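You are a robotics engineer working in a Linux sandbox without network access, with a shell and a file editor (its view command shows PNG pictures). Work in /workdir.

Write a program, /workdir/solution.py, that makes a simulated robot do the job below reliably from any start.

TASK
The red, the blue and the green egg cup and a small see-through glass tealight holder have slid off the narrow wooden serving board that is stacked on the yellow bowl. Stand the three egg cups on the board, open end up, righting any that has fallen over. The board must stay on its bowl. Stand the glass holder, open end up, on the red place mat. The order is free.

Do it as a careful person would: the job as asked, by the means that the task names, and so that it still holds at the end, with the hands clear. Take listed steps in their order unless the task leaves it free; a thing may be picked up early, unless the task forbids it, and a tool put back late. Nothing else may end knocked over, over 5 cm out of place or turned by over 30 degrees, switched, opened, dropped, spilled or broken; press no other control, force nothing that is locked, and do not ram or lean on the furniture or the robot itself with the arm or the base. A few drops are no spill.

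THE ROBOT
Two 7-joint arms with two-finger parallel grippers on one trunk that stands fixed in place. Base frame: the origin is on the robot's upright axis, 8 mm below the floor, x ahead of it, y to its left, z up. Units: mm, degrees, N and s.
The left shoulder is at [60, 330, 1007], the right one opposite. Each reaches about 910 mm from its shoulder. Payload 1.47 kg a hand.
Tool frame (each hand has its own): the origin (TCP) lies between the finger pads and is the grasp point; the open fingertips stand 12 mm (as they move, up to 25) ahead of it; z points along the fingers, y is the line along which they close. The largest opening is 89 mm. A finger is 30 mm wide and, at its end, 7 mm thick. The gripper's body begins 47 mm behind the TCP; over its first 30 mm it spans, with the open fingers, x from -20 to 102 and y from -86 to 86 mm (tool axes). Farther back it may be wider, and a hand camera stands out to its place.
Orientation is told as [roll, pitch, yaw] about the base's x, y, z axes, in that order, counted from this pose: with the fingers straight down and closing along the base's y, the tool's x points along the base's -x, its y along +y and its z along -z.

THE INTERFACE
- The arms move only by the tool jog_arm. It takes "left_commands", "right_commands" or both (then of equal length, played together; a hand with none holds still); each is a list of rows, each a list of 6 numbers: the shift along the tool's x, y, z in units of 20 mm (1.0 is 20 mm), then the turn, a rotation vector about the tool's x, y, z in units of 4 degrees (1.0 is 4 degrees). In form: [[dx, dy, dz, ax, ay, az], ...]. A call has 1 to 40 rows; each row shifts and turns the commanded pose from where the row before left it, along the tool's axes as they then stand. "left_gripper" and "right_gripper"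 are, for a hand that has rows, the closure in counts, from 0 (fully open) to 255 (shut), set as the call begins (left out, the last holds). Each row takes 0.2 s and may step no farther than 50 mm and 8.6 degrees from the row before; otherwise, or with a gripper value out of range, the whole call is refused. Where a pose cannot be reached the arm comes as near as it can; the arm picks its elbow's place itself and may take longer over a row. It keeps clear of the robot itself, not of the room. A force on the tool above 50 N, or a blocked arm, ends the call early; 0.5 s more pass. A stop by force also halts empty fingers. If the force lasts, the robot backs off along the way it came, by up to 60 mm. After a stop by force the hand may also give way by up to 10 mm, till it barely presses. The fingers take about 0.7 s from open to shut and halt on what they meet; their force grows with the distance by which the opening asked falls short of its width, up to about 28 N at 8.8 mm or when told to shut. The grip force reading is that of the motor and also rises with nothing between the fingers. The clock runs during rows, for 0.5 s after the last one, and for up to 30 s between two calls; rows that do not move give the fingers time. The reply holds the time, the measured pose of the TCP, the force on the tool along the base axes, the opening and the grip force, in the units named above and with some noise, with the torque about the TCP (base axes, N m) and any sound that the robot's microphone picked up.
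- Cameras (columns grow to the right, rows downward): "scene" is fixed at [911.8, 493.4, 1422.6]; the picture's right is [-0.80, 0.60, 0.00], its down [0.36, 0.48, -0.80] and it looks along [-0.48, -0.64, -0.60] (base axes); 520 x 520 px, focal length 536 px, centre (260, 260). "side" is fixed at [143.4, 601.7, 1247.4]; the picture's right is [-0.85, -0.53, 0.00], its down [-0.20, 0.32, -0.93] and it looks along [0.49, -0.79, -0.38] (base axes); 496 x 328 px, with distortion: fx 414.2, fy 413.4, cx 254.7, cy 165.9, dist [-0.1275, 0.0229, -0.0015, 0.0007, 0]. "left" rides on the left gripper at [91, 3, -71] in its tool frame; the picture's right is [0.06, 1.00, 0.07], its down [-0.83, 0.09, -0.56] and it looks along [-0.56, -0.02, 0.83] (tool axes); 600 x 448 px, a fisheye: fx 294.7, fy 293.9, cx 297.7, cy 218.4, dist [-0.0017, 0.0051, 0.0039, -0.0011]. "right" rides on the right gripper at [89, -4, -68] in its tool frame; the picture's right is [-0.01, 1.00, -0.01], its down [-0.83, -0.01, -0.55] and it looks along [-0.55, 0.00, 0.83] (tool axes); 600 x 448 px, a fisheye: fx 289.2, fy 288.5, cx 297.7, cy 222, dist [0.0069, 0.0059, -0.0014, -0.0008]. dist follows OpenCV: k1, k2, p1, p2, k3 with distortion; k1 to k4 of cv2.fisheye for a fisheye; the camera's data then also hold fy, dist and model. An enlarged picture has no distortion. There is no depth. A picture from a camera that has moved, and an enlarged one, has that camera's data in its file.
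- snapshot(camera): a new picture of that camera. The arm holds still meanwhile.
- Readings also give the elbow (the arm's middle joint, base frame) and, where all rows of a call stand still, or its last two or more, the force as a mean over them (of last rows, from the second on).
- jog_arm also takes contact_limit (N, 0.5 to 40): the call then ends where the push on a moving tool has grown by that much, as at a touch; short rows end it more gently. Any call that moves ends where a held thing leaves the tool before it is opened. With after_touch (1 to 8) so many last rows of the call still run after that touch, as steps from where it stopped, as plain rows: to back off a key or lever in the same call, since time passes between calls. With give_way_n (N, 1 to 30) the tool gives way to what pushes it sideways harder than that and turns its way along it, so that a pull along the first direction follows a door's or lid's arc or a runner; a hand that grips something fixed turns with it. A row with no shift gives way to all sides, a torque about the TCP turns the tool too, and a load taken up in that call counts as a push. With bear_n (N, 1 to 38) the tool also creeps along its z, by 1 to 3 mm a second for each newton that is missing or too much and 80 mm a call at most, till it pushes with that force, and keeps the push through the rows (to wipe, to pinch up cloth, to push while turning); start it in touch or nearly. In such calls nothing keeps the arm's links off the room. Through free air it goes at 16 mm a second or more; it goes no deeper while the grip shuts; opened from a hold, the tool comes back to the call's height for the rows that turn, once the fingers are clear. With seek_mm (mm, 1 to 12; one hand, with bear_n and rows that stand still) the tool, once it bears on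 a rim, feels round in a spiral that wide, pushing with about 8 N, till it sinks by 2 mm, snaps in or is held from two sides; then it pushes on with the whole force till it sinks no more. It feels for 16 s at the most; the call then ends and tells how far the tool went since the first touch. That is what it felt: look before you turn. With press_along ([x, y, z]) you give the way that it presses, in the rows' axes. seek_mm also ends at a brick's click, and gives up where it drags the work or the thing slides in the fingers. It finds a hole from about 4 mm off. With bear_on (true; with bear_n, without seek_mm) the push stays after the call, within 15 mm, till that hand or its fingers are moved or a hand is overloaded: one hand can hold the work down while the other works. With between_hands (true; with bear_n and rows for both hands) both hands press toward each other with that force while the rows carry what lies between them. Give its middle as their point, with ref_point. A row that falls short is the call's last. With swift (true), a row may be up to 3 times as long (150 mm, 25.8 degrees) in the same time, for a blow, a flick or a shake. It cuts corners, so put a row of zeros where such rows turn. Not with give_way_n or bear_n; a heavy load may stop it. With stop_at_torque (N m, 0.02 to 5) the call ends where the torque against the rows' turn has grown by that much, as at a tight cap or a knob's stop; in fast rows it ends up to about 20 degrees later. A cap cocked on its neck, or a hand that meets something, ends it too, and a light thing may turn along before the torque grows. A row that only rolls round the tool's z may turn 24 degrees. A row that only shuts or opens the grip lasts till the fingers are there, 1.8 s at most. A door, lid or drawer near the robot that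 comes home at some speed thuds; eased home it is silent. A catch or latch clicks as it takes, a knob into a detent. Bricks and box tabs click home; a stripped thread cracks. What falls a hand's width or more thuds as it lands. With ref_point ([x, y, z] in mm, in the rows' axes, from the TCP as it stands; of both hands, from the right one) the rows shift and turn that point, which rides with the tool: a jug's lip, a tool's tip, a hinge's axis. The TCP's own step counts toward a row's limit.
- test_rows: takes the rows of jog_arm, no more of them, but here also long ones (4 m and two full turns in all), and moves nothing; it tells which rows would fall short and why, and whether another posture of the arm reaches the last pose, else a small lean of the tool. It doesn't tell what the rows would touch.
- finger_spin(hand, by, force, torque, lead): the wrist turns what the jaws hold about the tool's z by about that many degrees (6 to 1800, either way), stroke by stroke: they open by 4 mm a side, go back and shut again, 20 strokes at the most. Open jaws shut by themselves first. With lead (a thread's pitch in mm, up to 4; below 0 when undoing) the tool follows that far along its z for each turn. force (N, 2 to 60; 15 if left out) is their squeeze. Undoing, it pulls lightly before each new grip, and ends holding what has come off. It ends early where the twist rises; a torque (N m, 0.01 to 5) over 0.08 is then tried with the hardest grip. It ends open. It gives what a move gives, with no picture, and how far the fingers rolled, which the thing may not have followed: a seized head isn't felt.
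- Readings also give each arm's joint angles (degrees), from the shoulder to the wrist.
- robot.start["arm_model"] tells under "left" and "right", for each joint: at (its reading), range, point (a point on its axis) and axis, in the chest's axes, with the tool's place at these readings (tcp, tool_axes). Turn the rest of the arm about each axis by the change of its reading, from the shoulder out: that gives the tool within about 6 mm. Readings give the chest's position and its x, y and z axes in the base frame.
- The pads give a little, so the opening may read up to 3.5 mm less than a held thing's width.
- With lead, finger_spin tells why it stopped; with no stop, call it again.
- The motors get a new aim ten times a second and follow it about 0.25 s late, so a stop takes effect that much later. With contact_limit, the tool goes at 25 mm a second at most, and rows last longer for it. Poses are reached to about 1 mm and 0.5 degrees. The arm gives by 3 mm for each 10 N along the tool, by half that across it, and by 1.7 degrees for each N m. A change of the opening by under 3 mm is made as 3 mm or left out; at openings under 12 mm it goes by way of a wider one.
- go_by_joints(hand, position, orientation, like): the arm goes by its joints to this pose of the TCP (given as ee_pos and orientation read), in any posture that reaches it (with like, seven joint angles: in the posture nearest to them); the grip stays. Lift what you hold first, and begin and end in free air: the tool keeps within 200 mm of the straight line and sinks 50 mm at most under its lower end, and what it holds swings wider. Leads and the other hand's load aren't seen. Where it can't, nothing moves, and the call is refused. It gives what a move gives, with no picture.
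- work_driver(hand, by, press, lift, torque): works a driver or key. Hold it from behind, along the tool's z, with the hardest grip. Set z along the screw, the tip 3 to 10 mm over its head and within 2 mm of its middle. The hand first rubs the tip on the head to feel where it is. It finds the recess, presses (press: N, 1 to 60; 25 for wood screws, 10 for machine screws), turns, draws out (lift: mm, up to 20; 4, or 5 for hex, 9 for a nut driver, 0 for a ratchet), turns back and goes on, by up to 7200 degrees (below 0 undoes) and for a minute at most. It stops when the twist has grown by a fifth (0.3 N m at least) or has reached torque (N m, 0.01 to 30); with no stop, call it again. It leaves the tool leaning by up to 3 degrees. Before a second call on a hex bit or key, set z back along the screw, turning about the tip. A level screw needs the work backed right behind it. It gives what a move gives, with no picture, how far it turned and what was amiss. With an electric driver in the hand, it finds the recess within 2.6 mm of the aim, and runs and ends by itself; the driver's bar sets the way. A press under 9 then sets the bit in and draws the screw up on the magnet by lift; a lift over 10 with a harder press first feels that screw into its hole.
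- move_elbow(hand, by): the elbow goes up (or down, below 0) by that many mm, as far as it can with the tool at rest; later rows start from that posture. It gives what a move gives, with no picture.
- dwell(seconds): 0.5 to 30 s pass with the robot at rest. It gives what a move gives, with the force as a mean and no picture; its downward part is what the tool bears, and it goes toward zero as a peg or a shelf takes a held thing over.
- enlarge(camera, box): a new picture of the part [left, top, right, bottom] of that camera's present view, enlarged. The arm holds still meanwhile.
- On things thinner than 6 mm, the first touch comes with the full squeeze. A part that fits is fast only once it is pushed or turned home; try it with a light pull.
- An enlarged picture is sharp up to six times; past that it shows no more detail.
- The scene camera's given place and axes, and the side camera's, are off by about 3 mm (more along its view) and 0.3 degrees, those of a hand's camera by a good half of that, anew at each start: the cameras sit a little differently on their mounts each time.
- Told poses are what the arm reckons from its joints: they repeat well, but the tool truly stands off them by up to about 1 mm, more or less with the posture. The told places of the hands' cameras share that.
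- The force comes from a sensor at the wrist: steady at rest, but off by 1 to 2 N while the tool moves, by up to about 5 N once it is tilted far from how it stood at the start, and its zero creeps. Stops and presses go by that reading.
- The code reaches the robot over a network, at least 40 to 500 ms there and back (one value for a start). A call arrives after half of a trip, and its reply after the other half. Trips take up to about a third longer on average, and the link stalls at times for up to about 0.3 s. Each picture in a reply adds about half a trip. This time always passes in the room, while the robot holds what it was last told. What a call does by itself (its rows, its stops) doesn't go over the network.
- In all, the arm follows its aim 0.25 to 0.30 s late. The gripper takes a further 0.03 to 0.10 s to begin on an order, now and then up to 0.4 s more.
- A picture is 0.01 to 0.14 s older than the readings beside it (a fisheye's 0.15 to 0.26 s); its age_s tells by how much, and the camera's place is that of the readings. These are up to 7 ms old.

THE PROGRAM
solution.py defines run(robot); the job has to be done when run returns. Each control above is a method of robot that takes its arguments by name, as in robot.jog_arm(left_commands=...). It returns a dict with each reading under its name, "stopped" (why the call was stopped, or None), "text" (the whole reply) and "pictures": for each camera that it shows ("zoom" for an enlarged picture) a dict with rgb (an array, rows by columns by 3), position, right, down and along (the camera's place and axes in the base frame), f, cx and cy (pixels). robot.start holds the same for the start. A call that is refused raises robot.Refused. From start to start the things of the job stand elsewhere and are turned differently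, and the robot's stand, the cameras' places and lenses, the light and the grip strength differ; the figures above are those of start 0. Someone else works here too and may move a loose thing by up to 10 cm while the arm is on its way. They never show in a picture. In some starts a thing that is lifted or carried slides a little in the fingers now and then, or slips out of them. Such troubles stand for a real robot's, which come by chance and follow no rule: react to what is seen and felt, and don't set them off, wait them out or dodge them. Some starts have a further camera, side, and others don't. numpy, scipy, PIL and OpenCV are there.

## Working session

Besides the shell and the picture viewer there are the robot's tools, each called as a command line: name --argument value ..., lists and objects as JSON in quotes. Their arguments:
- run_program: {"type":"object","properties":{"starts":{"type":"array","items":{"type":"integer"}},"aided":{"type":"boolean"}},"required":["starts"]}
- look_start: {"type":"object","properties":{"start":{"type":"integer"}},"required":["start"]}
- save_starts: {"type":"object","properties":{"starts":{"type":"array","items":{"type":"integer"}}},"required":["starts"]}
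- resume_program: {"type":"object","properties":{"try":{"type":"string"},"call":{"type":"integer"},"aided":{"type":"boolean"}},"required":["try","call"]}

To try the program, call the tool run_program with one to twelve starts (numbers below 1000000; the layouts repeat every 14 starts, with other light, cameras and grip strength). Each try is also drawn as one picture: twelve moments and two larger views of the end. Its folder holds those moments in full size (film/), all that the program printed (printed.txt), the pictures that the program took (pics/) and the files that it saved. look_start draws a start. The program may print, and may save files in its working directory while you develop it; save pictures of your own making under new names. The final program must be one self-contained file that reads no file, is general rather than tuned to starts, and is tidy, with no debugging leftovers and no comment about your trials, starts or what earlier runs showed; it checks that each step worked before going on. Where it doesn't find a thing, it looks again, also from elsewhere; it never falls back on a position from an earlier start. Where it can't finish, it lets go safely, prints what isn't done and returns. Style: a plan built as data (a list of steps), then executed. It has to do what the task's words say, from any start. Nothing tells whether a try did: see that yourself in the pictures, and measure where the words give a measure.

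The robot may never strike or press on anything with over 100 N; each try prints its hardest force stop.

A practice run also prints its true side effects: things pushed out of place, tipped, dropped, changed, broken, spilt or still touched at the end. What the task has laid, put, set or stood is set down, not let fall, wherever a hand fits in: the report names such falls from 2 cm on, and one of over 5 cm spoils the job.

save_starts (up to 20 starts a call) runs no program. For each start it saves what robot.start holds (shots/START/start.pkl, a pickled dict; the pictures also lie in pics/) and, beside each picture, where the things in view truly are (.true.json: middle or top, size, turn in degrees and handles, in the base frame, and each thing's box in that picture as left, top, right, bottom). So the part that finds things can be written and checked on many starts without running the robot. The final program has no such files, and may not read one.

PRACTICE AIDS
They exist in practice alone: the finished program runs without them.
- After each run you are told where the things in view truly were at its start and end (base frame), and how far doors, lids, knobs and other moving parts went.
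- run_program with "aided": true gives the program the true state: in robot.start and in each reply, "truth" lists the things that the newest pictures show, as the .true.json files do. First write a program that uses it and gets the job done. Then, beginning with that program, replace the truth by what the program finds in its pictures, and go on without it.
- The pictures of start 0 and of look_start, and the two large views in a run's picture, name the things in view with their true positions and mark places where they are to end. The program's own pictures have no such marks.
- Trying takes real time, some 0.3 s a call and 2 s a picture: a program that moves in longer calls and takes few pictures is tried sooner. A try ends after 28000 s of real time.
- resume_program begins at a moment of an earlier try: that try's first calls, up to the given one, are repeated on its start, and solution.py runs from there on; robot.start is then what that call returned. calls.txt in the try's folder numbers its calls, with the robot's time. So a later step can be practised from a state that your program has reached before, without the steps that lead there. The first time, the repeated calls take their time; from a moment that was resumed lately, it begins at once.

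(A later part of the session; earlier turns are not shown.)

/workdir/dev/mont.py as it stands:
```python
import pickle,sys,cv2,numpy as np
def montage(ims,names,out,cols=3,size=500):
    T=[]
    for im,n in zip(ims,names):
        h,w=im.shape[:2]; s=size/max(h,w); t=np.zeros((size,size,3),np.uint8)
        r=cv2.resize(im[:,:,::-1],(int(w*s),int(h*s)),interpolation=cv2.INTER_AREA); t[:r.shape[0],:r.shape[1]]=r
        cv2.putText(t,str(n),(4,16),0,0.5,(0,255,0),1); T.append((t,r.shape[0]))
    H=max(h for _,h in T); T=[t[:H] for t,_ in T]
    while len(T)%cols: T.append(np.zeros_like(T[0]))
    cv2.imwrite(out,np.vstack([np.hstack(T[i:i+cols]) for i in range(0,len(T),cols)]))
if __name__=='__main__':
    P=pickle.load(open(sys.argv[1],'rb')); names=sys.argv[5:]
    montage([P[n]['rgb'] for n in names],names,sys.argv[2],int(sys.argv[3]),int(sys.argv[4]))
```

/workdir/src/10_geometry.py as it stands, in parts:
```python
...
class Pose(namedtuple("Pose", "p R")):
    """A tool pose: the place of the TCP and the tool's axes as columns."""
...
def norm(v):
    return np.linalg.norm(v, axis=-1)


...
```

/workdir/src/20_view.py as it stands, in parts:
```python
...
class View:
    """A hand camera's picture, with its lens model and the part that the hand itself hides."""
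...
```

View /workdir/view/a.png

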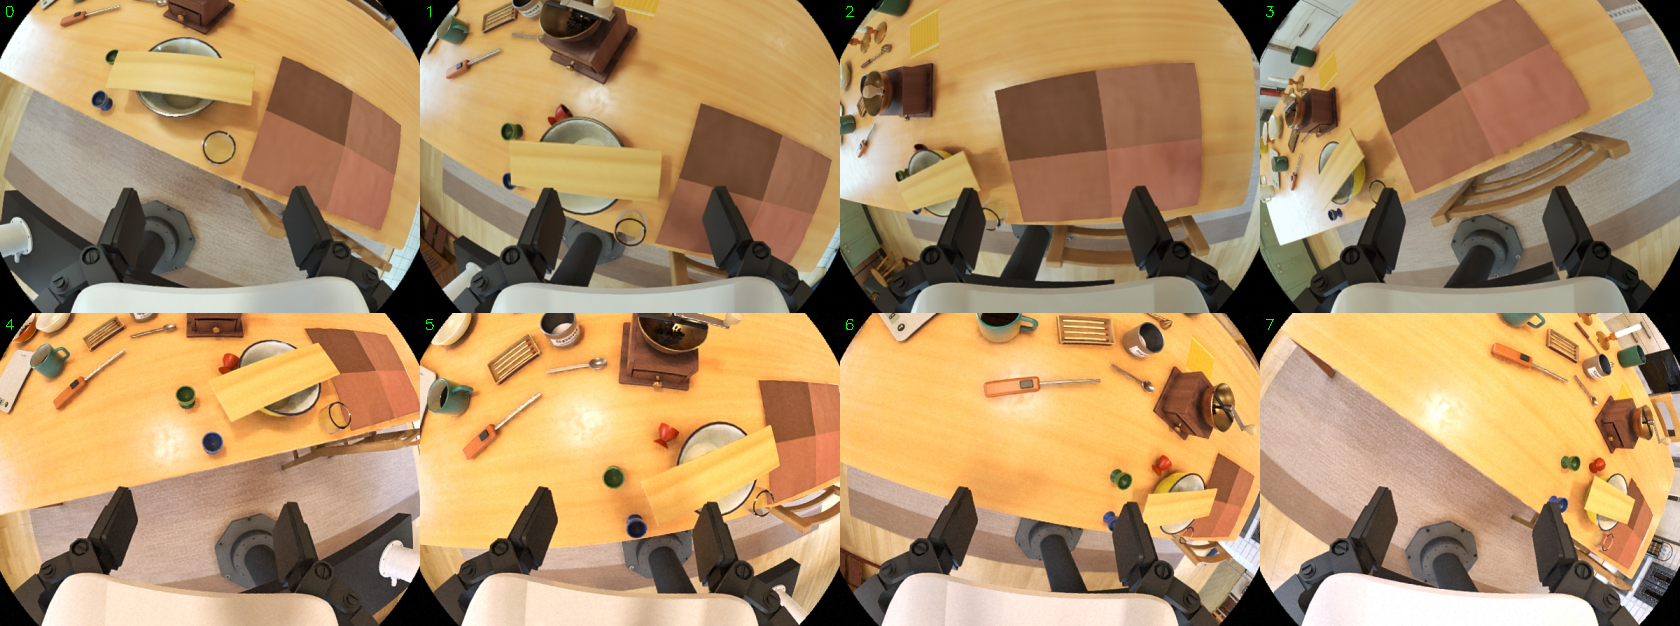

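run_program --starts '[15,2,3,4,5,6,7,9,10,11,12,13]' --aided true

```text
start 15: the program ran to its end; ended at 40 s after 41 calls; force stops 0; side effects: votive lies mostly off the cloth; picture: runs/006_start15/film.png
truly, at the start (base frame, mm): egg cup middle [493.0, 187.0, 773.0], turned -122.0 degrees; serving board middle [618.0, 72.0, 836.0], turned -73.0 degrees; egg cup middle [502.0, 616.0, 773.0], turned 20.0 degrees; egg cup middle [667.0, 271.0, 772.0], turned 29.0 degrees; tealight holder middle [523.0, -93.0, 782.0], turned -84.0 degrees; place mat middle [695.0, -348.0, 753.0], its own corners [[494.0, -154.0, 754.0], [566.0, -596.0, 754.0], [895.0, -542.0, 754.0], [823.0, -101.0, 754.0]], 100% lying open; enamel bowl middle [622.0, 71.0, 793.0], turned -83.0 degrees
truly, at the end (base frame, mm): egg cup middle [493.0, 187.0, 773.0], turned -122.0 degrees; serving board middle [618.0, 72.0, 836.0], turned -73.0 degrees; egg cup middle [502.0, 616.0, 773.0], turned 20.0 degrees; egg cup middle [667.0, 271.0, 772.0], turned 29.0 degrees; tealight holder middle [523.0, -93.0, 782.0], turned -84.0 degrees; place mat middle [695.0, -348.0, 753.0], its own corners [[494.0, -154.0, 754.0], [566.0, -596.0, 754.0], [895.0, -542.0, 754.0], [823.0, -101.0, 754.0]], 100% lying open; lighter button middle [671.0, 473.0, 778.0], slid to -0.0 (shut 0.0, open 5.0); gas lighter middle [690.0, 441.0, 764.0], turned -58.0 degrees
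truly, parts that move: coffee mill crank turns from 0 (shut) to 360 (open) degrees: -0 at the start, -0 to -0 on the way, -0 at the end; coffee mill drawer slides from 0 (shut) to 85 (open) mm: 0 at the start, 0 to 0 on the way, 0 at the end; lighter button slides from 0 (shut) to 5 (open) mm: -0 at the start, -0 to -0 on the way, -0 at the end

start 2: the program ran to its end; ended at 28 s after 41 calls; force stops 0; side effects: votive lies mostly off the cloth; picture: runs/006_start2/film.png
truly, at the start (base frame, mm): egg cup middle [486.0, 148.0, 763.0], turned 68.0 degrees; serving board middle [634.0, 14.0, 824.0], turned -87.0 degrees; egg cup middle [449.0, 539.0, 763.0], turned 127.0 degrees; egg cup middle [620.0, 239.0, 762.0], turned 92.0 degrees; tealight holder middle [518.0, -132.0, 769.0], turned -87.0 degrees; place mat middle [679.0, -393.0, 741.0], its own corners [[486.0, -192.0, 741.0], [542.0, -636.0, 741.0], [872.0, -594.0, 741.0], [816.0, -151.0, 741.0]], 100% lying open; enamel bowl middle [630.0, 17.0, 781.0], turned -87.0 degrees
truly, at the end (base frame, mm): egg cup middle [486.0, 148.0, 763.0], turned 68.0 degrees; serving board middle [634.0, 14.0, 824.0], turned -87.0 degrees; egg cup middle [449.0, 539.0, 763.0], turned 127.0 degrees; egg cup middle [620.0, 239.0, 762.0], turned 92.0 degrees; tealight holder middle [518.0, -132.0, 769.0], turned -87.0 degrees; place mat middle [679.0, -393.0, 741.0], its own corners [[486.0, -192.0, 741.0], [542.0, -636.0, 741.0], [872.0, -594.0, 741.0], [816.0, -151.0, 741.0]], 100% lying open; lighter button middle [683.0, 420.0, 766.0], slid to -0.0 (shut 0.0, open 5.0); gas lighter middle [705.0, 389.0, 751.0], turned -55.0 degrees
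truly, parts that move: coffee mill crank turns from 0 (shut) to 360 (open) degrees: -0 at the start, -0 to -0 on the way, -0 at the end; coffee mill drawer slides from 0 (shut) to 85 (open) mm: 0 at the start, 0 to 0 on the way, 0 at the end; lighter button slides from 0 (shut) to 5 (open) mm: -0 at the start, -0 to -0 on the way, -0 at the end

start 3: the program ran to its end; ended at 47 s after 41 calls; force stops 0; side effects: votive lies mostly off the cloth; picture: runs/006_start3/film.png
truly, at the start (base frame, mm): egg cup middle [733.0, 221.0, 773.0], turned 47.0 degrees; serving board middle [685.0, 17.0, 836.0], turned -87.0 degrees; egg cup middle [655.0, 221.0, 773.0], turned -169.0 degrees; egg cup middle [694.0, 205.0, 773.0], turned -87.0 degrees; tealight holder middle [564.0, -108.0, 781.0], turned 93.0 degrees; place mat middle [733.0, -384.0, 753.0], its own corners [[546.0, -177.0, 753.0], [589.0, -622.0, 753.0], [920.0, -590.0, 753.0], [878.0, -145.0, 753.0]], 100% lying open; enamel bowl middle [689.0, 16.0, 793.0], turned -95.0 degrees
truly, at the end (base frame, mm): egg cup middle [733.0, 221.0, 773.0], turned 47.0 degrees; serving board middle [685.0, 17.0, 836.0], turned -87.0 degrees; egg cup middle [655.0, 221.0, 773.0], turned -169.0 degrees; egg cup middle [694.0, 205.0, 773.0], turned -87.0 degrees; tealight holder middle [564.0, -108.0, 781.0], turned 93.0 degrees; place mat middle [733.0, -384.0, 753.0], its own corners [[546.0, -177.0, 753.0], [589.0, -622.0, 753.0], [920.0, -590.0, 753.0], [878.0, -145.0, 753.0]], 100% lying open
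truly, parts that move: coffee mill crank turns from 0 (shut) to 360 (open) degrees: -0 at the start, -0 to -0 on the way, -0 at the end; coffee mill drawer slides from 0 (shut) to 85 (open) mm: 0 at the start, 0 to 0 on the way, 0 at the end; lighter button slides from 0 (shut) to 5 (open) mm: -0 at the start, -0 to -0 on the way, -0 at the end

start 4: the program ran to its end; ended at 37 s after 41 calls; force stops 0; side effects: votive lies mostly off the cloth; picture: runs/006_start4/film.png
truly, at the start (base frame, mm): egg cup middle [473.0, 64.0, 778.0], turned 79.0 degrees; serving board middle [611.0, 23.0, 840.0], turned -104.0 degrees; egg cup middle [698.0, 198.0, 778.0], turned -65.0 degrees; egg cup middle [674.0, 324.0, 776.0], turned -48.0 degrees; tealight holder middle [503.0, -118.0, 785.0], turned -77.0 degrees; place mat middle [652.0, -388.0, 757.0], its own corners [[469.0, -177.0, 757.0], [502.0, -623.0, 757.0], [834.0, -599.0, 757.0], [801.0, -153.0, 757.0]], 100% lying open
truly, at the end (base frame, mm): egg cup middle [473.0, 64.0, 778.0], turned 79.0 degrees; serving board middle [611.0, 23.0, 840.0], turned -104.0 degrees; egg cup middle [698.0, 198.0, 778.0], turned -65.0 degrees; egg cup middle [674.0, 324.0, 776.0], turned -48.0 degrees; tealight holder middle [503.0, -118.0, 785.0], turned -77.0 degrees; place mat middle [652.0, -388.0, 757.0], its own corners [[469.0, -177.0, 757.0], [502.0, -623.0, 757.0], [834.0, -599.0, 757.0], [801.0, -153.0, 757.0]], 100% lying open; lighter button middle [716.0, 501.0, 781.0], slid to -0.0 (shut 0.0, open 5.0); gas lighter middle [721.0, 464.0, 767.0], turned -83.0 degrees
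truly, parts that move: coffee mill crank turns from 0 (shut) to 360 (open) degrees: -0 at the start, -0 to -0 on the way, -0 at the end; coffee mill drawer slides from 0 (shut) to 85 (open) mm: 0 at the start, 0 to 0 on the way, 0 at the end; lighter button slides from 0 (shut) to 5 (open) mm: -0 at the start, -0 to -0 on the way, -0 at the end

start 5: the program ran to its end; ended at 38 s after 41 calls; force stops 0; side effects: votive lies mostly off the cloth; picture: runs/006_start5/film.png
truly, at the start (base frame, mm): egg cup middle [528.0, 133.0, 775.0], turned -55.0 degrees; serving board middle [602.0, -106.0, 838.0], turned 96.0 degrees; egg cup middle [595.0, 226.0, 775.0], turned -40.0 degrees; egg cup middle [658.0, 273.0, 775.0], turned -174.0 degrees; tealight holder middle [472.0, -225.0, 783.0], turned -107.0 degrees; place mat middle [575.0, -521.0, 755.0], its own corners [[423.0, -287.0, 755.0], [394.0, -733.0, 755.0], [727.0, -754.0, 755.0], [755.0, -308.0, 755.0]], 100% lying open; enamel bowl middle [601.0, -101.0, 794.0], turned -84.0 degrees
truly, at the end (base frame, mm): egg cup middle [528.0, 133.0, 775.0], turned -55.0 degrees; serving board middle [602.0, -106.0, 838.0], turned 96.0 degrees; egg cup middle [595.0, 226.0, 775.0], turned -40.0 degrees; egg cup middle [658.0, 273.0, 775.0], turned -174.0 degrees; tealight holder middle [472.0, -225.0, 783.0], turned -107.0 degrees; place mat middle [575.0, -521.0, 755.0], its own corners [[423.0, -287.0, 755.0], [394.0, -733.0, 755.0], [727.0, -754.0, 755.0], [755.0, -308.0, 755.0]], 100% lying open
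truly, parts that move: coffee mill crank turns from 0 (shut) to 360 (open) degrees: -0 at the start, -0 to -0 on the way, -0 at the end; coffee mill drawer slides from 0 (shut) to 85 (open) mm: 0 at the start, 0 to 0 on the way, 0 at the end; lighter button slides from 0 (shut) to 5 (open) mm: -0 at the start, -0 to -0 on the way, -0 at the end; kitchen scale tare button slides from 0 (shut) to 2 (open) mm: -0 at the start, -0 to -0 on the way, -0 at the end

start 6: the program ran to its end; ended at 29 s after 41 calls; force stops 0; side effects: votive lies mostly off the cloth; picture: runs/006_start6/film.png
truly, at the start (base frame, mm): egg cup middle [528.0, 309.0, 762.0], turned -102.0 degrees; serving board middle [668.0, 63.0, 825.0], turned 68.0 degrees; egg cup middle [687.0, 428.0, 762.0], turned -67.0 degrees; egg cup middle [656.0, 408.0, 769.0], turned -121.0 degrees; tealight holder middle [573.0, -78.0, 770.0], turned -86.0 degrees; place mat middle [733.0, -347.0, 742.0], its own corners [[541.0, -145.0, 742.0], [595.0, -589.0, 742.0], [925.0, -549.0, 742.0], [872.0, -105.0, 742.0]], 100% lying open
truly, at the end (base frame, mm): egg cup middle [528.0, 309.0, 762.0], turned -102.0 degrees; serving board middle [668.0, 63.0, 825.0], turned 68.0 degrees; egg cup middle [687.0, 428.0, 762.0], turned -67.0 degrees; egg cup middle [656.0, 408.0, 769.0], turned -121.0 degrees; tealight holder middle [573.0, -78.0, 770.0], turned -86.0 degrees; place mat middle [733.0, -347.0, 742.0], its own corners [[541.0, -145.0, 742.0], [595.0, -589.0, 742.0], [925.0, -549.0, 742.0], [872.0, -105.0, 742.0]], 100% lying open; lighter button middle [726.0, 481.0, 766.0], slid to -0.0 (shut 0.0, open 5.0); gas lighter middle [744.0, 448.0, 752.0], turned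 -61.0 degrees
truly, parts that move: coffee mill crank turns from 0 (shut) to 360 (open) degrees: -0 at the start, -0 to -0 on the way, -0 at the end; coffee mill drawer slides from 0 (shut) to 85 (open) mm: 0 at the start, 0 to 0 on the way, 0 at the end; lighter button slides from 0 (shut) to 5 (open) mm: -0 at the start, -0 to -0 on the way, -0 at the end

start 7: the program ran to its end; ended at 39 s after 41 calls; force stops 0; side effects: votive lies mostly off the cloth; picture: runs/006_start7/film.png
truly, at the start (base frame, mm): egg cup middle [697.0, 137.0, 774.0], turned 49.0 degrees; serving board middle [593.0, -92.0, 837.0], turned -72.0 degrees; egg cup middle [664.0, 283.0, 774.0], turned -2.0 degrees; egg cup middle [630.0, 94.0, 774.0], turned -96.0 degrees; tealight holder middle [467.0, -182.0, 783.0], turned -87.0 degrees; place mat middle [574.0, -486.0, 755.0], its own corners [[423.0, -252.0, 755.0], [393.0, -698.0, 755.0], [726.0, -721.0, 755.0], [755.0, -275.0, 755.0]], 100% lying open; enamel bowl middle [592.0, -86.0, 794.0], turned -104.0 degrees
truly, at the end (base frame, mm): egg cup middle [697.0, 137.0, 774.0], turned 49.0 degrees; serving board middle [593.0, -92.0, 837.0], turned -72.0 degrees; egg cup middle [664.0, 283.0, 774.0], turned -2.0 degrees; egg cup middle [630.0, 94.0, 774.0], turned -96.0 degrees; tealight holder middle [467.0, -182.0, 783.0], turned -87.0 degrees; place mat middle [574.0, -486.0, 755.0], its own corners [[423.0, -252.0, 755.0], [393.0, -698.0, 755.0], [726.0, -721.0, 755.0], [755.0, -275.0, 755.0]], 100% lying open; lighter button middle [728.0, 333.0, 779.0], slid to -0.0 (shut 0.0, open 5.0); gas lighter middle [730.0, 296.0, 765.0], turned -88.0 degrees
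truly, parts that move: coffee mill crank turns from 0 (shut) to 360 (open) degrees: -0 at the start, -0 to -0 on the way, -0 at the end; coffee mill drawer slides from 0 (shut) to 85 (open) mm: 0 at the start, 0 to 0 on the way, 0 at the end; lighter button slides from 0 (shut) to 5 (open) mm: -0 at the start, -0 to -0 on the way, -0 at the end; kitchen scale tare button slides from 0 (shut) to 2 (open) mm: -0 at the start, -0 to -0 on the way, -0 at the end

start 9: the program ran to its end; ended at 28 s after 41 calls; force stops 0; side effects: votive lies mostly off the cloth; picture: runs/006_start9/film.png
truly, at the start (base frame, mm): egg cup middle [690.0, 221.0, 775.0], turned -173.0 degrees; serving board middle [597.0, 38.0, 838.0], turned 121.0 degrees; egg cup middle [507.0, 208.0, 775.0], turned 10.0 degrees; egg cup middle [620.0, 204.0, 775.0], turned -88.0 degrees; tealight holder middle [553.0, -102.0, 783.0], turned 170.0 degrees; place mat middle [647.0, -379.0, 755.0], its own corners [[464.0, -168.0, 755.0], [497.0, -614.0, 755.0], [829.0, -589.0, 755.0], [796.0, -144.0, 755.0]], 100% lying open; enamel bowl middle [597.0, 33.0, 794.0], turned -87.0 degrees; coffee mill crank middle [822.0, 73.0, 938.0], turned to -0.0 degrees (shut 0.0, open 360.0)
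truly, at the end (base frame, mm): egg cup middle [690.0, 221.0, 775.0], turned -173.0 degrees; serving board middle [597.0, 38.0, 838.0], turned 121.0 degrees; egg cup middle [507.0, 208.0, 775.0], turned 10.0 degrees; egg cup middle [620.0, 204.0, 775.0], turned -88.0 degrees; tealight holder middle [553.0, -102.0, 783.0], turned 170.0 degrees; place mat middle [647.0, -379.0, 755.0], its own corners [[464.0, -168.0, 755.0], [497.0, -614.0, 755.0], [829.0, -589.0, 755.0], [796.0, -144.0, 755.0]], 100% lying open; lighter button middle [678.0, 452.0, 779.0], slid to -0.0 (shut 0.0, open 5.0); gas lighter middle [688.0, 416.0, 765.0], turned -75.0 degrees
truly, parts that move: coffee mill crank turns from 0 (shut) to 360 (open) degrees: -0 at the start, -0 to -0 on the way, -0 at the end; coffee mill drawer slides from 0 (shut) to 85 (open) mm: 0 at the start, 0 to 0 on the way, 0 at the end; lighter button slides from 0 (shut) to 5 (open) mm: -0 at the start, -0 to -0 on the way, -0 at the end

start 10: the program ran to its end; ended at 35 s after 41 calls; force stops 0; side effects: votive lies mostly off the cloth; picture: runs/006_start10/film.png
truly, at the start (base frame, mm): egg cup middle [668.0, 362.0, 780.0], turned 76.0 degrees; serving board middle [684.0, -34.0, 843.0], turned -91.0 degrees; egg cup middle [573.0, 211.0, 780.0], turned 55.0 degrees; egg cup middle [707.0, 152.0, 778.0], turned -8.0 degrees; tealight holder middle [562.0, -185.0, 788.0], turned -105.0 degrees; place mat middle [695.0, -463.0, 760.0], its own corners [[525.0, -242.0, 760.0], [533.0, -689.0, 760.0], [866.0, -683.0, 760.0], [858.0, -236.0, 760.0]], 100% lying open
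truly, at the end (base frame, mm): egg cup middle [668.0, 362.0, 780.0], turned 76.0 degrees; serving board middle [684.0, -34.0, 843.0], turned -91.0 degrees; egg cup middle [573.0, 211.0, 780.0], turned 55.0 degrees; egg cup middle [707.0, 152.0, 778.0], turned -8.0 degrees; tealight holder middle [562.0, -185.0, 788.0], turned -105.0 degrees; place mat middle [695.0, -463.0, 760.0], its own corners [[525.0, -242.0, 760.0], [533.0, -689.0, 760.0], [866.0, -683.0, 760.0], [858.0, -236.0, 760.0]], 100% lying open; gas lighter middle [797.0, 387.0, 770.0], turned -45.0 degrees; lighter button middle [771.0, 414.0, 784.0], slid to -0.0 (shut 0.0, open 5.0)
truly, parts that move: coffee mill crank turns from 0 (shut) to 360 (open) degrees: -0 at the start, -0 to -0 on the way, -0 at the end; coffee mill drawer slides from 0 (shut) to 85 (open) mm: 0 at the start, 0 to 0 on the way, 0 at the end; lighter button slides from 0 (shut) to 5 (open) mm: -0 at the start, -0 to -0 on the way, -0 at the end

start 11: the program ran to its end; ended at 36 s after 41 calls; force stops 0; side effects: votive lies mostly off the cloth; picture: runs/006_start11/film.png
truly, at the start (base frame, mm): egg cup middle [541.0, 294.0, 779.0], turned 116.0 degrees; serving board middle [677.0, 12.0, 842.0], turned 90.0 degrees; egg cup middle [538.0, 145.0, 779.0], turned -164.0 degrees; egg cup middle [645.0, 112.0, 778.0], turned 131.0 degrees; tealight holder middle [566.0, -132.0, 788.0], turned -90.0 degrees; place mat middle [693.0, -416.0, 759.0], its own corners [[519.0, -198.0, 760.0], [534.0, -645.0, 760.0], [867.0, -633.0, 760.0], [852.0, -186.0, 760.0]], 100% lying open; enamel bowl middle [674.0, 14.0, 799.0], turned -89.0 degrees
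truly, at the end (base frame, mm): egg cup middle [541.0, 294.0, 779.0], turned 116.0 degrees; serving board middle [677.0, 12.0, 842.0], turned 90.0 degrees; egg cup middle [538.0, 145.0, 779.0], turned -164.0 degrees; egg cup middle [645.0, 112.0, 778.0], turned 131.0 degrees; tealight holder middle [566.0, -132.0, 788.0], turned -90.0 degrees; place mat middle [693.0, -416.0, 759.0], its own corners [[519.0, -198.0, 760.0], [534.0, -645.0, 760.0], [867.0, -633.0, 760.0], [852.0, -186.0, 760.0]], 100% lying open; gas lighter middle [782.0, 333.0, 770.0], turned -47.0 degrees; lighter button middle [756.0, 361.0, 784.0], slid to -0.0 (shut 0.0, open 5.0)
truly, parts that move: coffee mill crank turns from 0 (shut) to 360 (open) degrees: -0 at the start, -0 to -0 on the way, -0 at the end; coffee mill drawer slides from 0 (shut) to 85 (open) mm: 0 at the start, 0 to 0 on the way, 0 at the end; lighter button slides from 0 (shut) to 5 (open) mm: -0 at the start, -0 to -0 on the way, -0 at the end

start 12: the program ran to its end; ended at 30 s after 41 calls; force stops 0; side effects: votive lies mostly off the cloth; picture: runs/006_start12/film.png
truly, at the start (base frame, mm): egg cup middle [603.0, 423.0, 778.0], turned 136.0 degrees; serving board middle [601.0, -28.0, 841.0], turned -100.0 degrees; egg cup middle [484.0, 247.0, 778.0], turned 31.0 degrees; egg cup middle [618.0, 69.0, 778.0], turned 77.0 degrees; tealight holder middle [457.0, -41.0, 786.0], turned 168.0 degrees; place mat middle [623.0, -436.0, 758.0], its own corners [[447.0, -220.0, 758.0], [467.0, -667.0, 758.0], [800.0, -651.0, 758.0], [780.0, -205.0, 758.0]], 100% lying open; enamel bowl middle [596.0, -31.0, 797.0], turned -99.0 degrees
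truly, at the end (base frame, mm): egg cup middle [603.0, 423.0, 778.0], turned 136.0 degrees; serving board middle [601.0, -28.0, 841.0], turned -100.0 degrees; egg cup middle [484.0, 247.0, 778.0], turned 31.0 degrees; egg cup middle [618.0, 69.0, 778.0], turned 77.0 degrees; tealight holder middle [457.0, -41.0, 786.0], turned 168.0 degrees; place mat middle [623.0, -436.0, 758.0], its own corners [[447.0, -220.0, 758.0], [467.0, -667.0, 758.0], [800.0, -651.0, 758.0], [780.0, -205.0, 758.0]], 100% lying open; lighter button middle [758.0, 371.0, 782.0], slid to -0.0 (shut 0.0, open 5.0)
truly, parts that move: coffee mill crank turns from 0 (shut) to 360 (open) degrees: -0 at the start, -0 to -0 on the way, -0 at the end; coffee mill drawer slides from 0 (shut) to 85 (open) mm: 0 at the start, 0 to 0 on the way, 0 at the end; lighter button slides from 0 (shut) to 5 (open) mm: -0 at the start, -0 to -0 on the way, -0 at the end; kitchen scale tare button slides from 0 (shut) to 2 (open) mm: -0 at the start, -0 to -0 on the way, -0 at the end

start 13: the program ran to its end; ended at 34 s after 41 calls; force stops 0; side effects: votive lies mostly off the cloth; picture: runs/006_start13/film.png
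truly, at the start (base frame, mm): egg cup middle [659.0, 408.0, 777.0], turned -100.0 degrees; serving board middle [631.0, -40.0, 840.0], turned 77.0 degrees; egg cup middle [675.0, 182.0, 777.0], turned -96.0 degrees; egg cup middle [635.0, 158.0, 777.0], turned -88.0 degrees; tealight holder middle [516.0, -143.0, 785.0], turned -78.0 degrees; place mat middle [667.0, -424.0, 757.0], its own corners [[483.0, -215.0, 757.0], [520.0, -661.0, 757.0], [852.0, -633.0, 757.0], [815.0, -188.0, 757.0]], 100% lying open; enamel bowl middle [631.0, -36.0, 796.0], turned -97.0 degrees
truly, at the end (base frame, mm): egg cup middle [659.0, 408.0, 777.0], turned -100.0 degrees; serving board middle [631.0, -40.0, 840.0], turned 77.0 degrees; egg cup middle [675.0, 182.0, 777.0], turned -96.0 degrees; egg cup middle [635.0, 158.0, 777.0], turned -88.0 degrees; tealight holder middle [516.0, -143.0, 785.0], turned -78.0 degrees; place mat middle [667.0, -424.0, 757.0], its own corners [[483.0, -215.0, 757.0], [520.0, -661.0, 757.0], [852.0, -633.0, 757.0], [815.0, -188.0, 757.0]], 100% lying open; lighter button middle [741.0, 460.0, 781.0], slid to -0.0 (shut 0.0, open 5.0); gas lighter middle [739.0, 422.0, 767.0], turned -93.0 degrees
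truly, parts that move: coffee mill crank turns from 0 (shut) to 360 (open) degrees: -0 at the start, -0 to -0 on the way, -0 at the end; coffee mill drawer slides from 0 (shut) to 85 (open) mm: 0 at the start, 0 to 0 on the way, 0 at the end; lighter button slides from 0 (shut) to 5 (open) mm: -0 at the start, -0 to -0 on the way, -0 at the end
```

```bash
cd /workdir; cat > dev/data.py <<'E'
import sys,glob,pickle,re,time,types
sys.path.insert(0,'/workdir/dev')
from mont import montage
S=types.ModuleType('S'); sys.modules['S']=S
_src=''.join(open(f).read() for f in sorted(glob.glob('/workdir/src/*.py')))
open('/tmp/S.py','w').write(_src)
exec(compile(_src,'/tmp/S.py','exec'),S.__dict__)
globals().update({k:v for k,v in S.__dict__.items() if not k.startswith('__')})
FILES={int(re.search(r'start(\d+)',f).group(1)):f for f in sorted(glob.glob('/workdir/runs/*/survey.pkl'))}
def load(n):
    d=pickle.load(open(FILES[n],'rb'))
    views=[View(p,Pose(*m),o) for h,p,m,o in d['views']]
    T={}
    for (name,c),t in d['truth'].items():
        if not any(norm(np.subtract(c,u['centre']))<10 for u in T.get(name,[])): T.setdefault(name,[]).append(t)
    return views,T,d
def save(im,f): cv2.imwrite(f,np.ascontiguousarray(im[:,:,::-1]) if im.ndim==3 else im)
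E
cat > /tmp/t.py <<'E'
import sys; sys.path.insert(0,'dev')
from data import *
ims=[];names=[]
for n in sorted(FILES)[1:]:
    views,T,d=load(n)
    ims+= [views[2 if n%2 else 6].rgb[:300]]; names+=[n]
montage(ims,names,'view/a.png',3,560)
ims=[];names=[]
for n in (3,6,11,12,10):
    views,T,d=load(n)
    c=max(T['egg cup'],key=lambda t:t['tilt']-t['centre'][1]/1000)
    Z=[z for z in d['zooms'] if norm(np.subtract(z[1],c['centre']))<5]
    G=[z for z in d['zooms'] if z[0]!='egg cup']
    for z in (Z+G+G)[:7]: ims.append(z[2]['rgb']); names.append(n)
montage(ims,names,'view/b.png',7,220)
E
python3 /tmp/t.py
```

```text
(no output)
```

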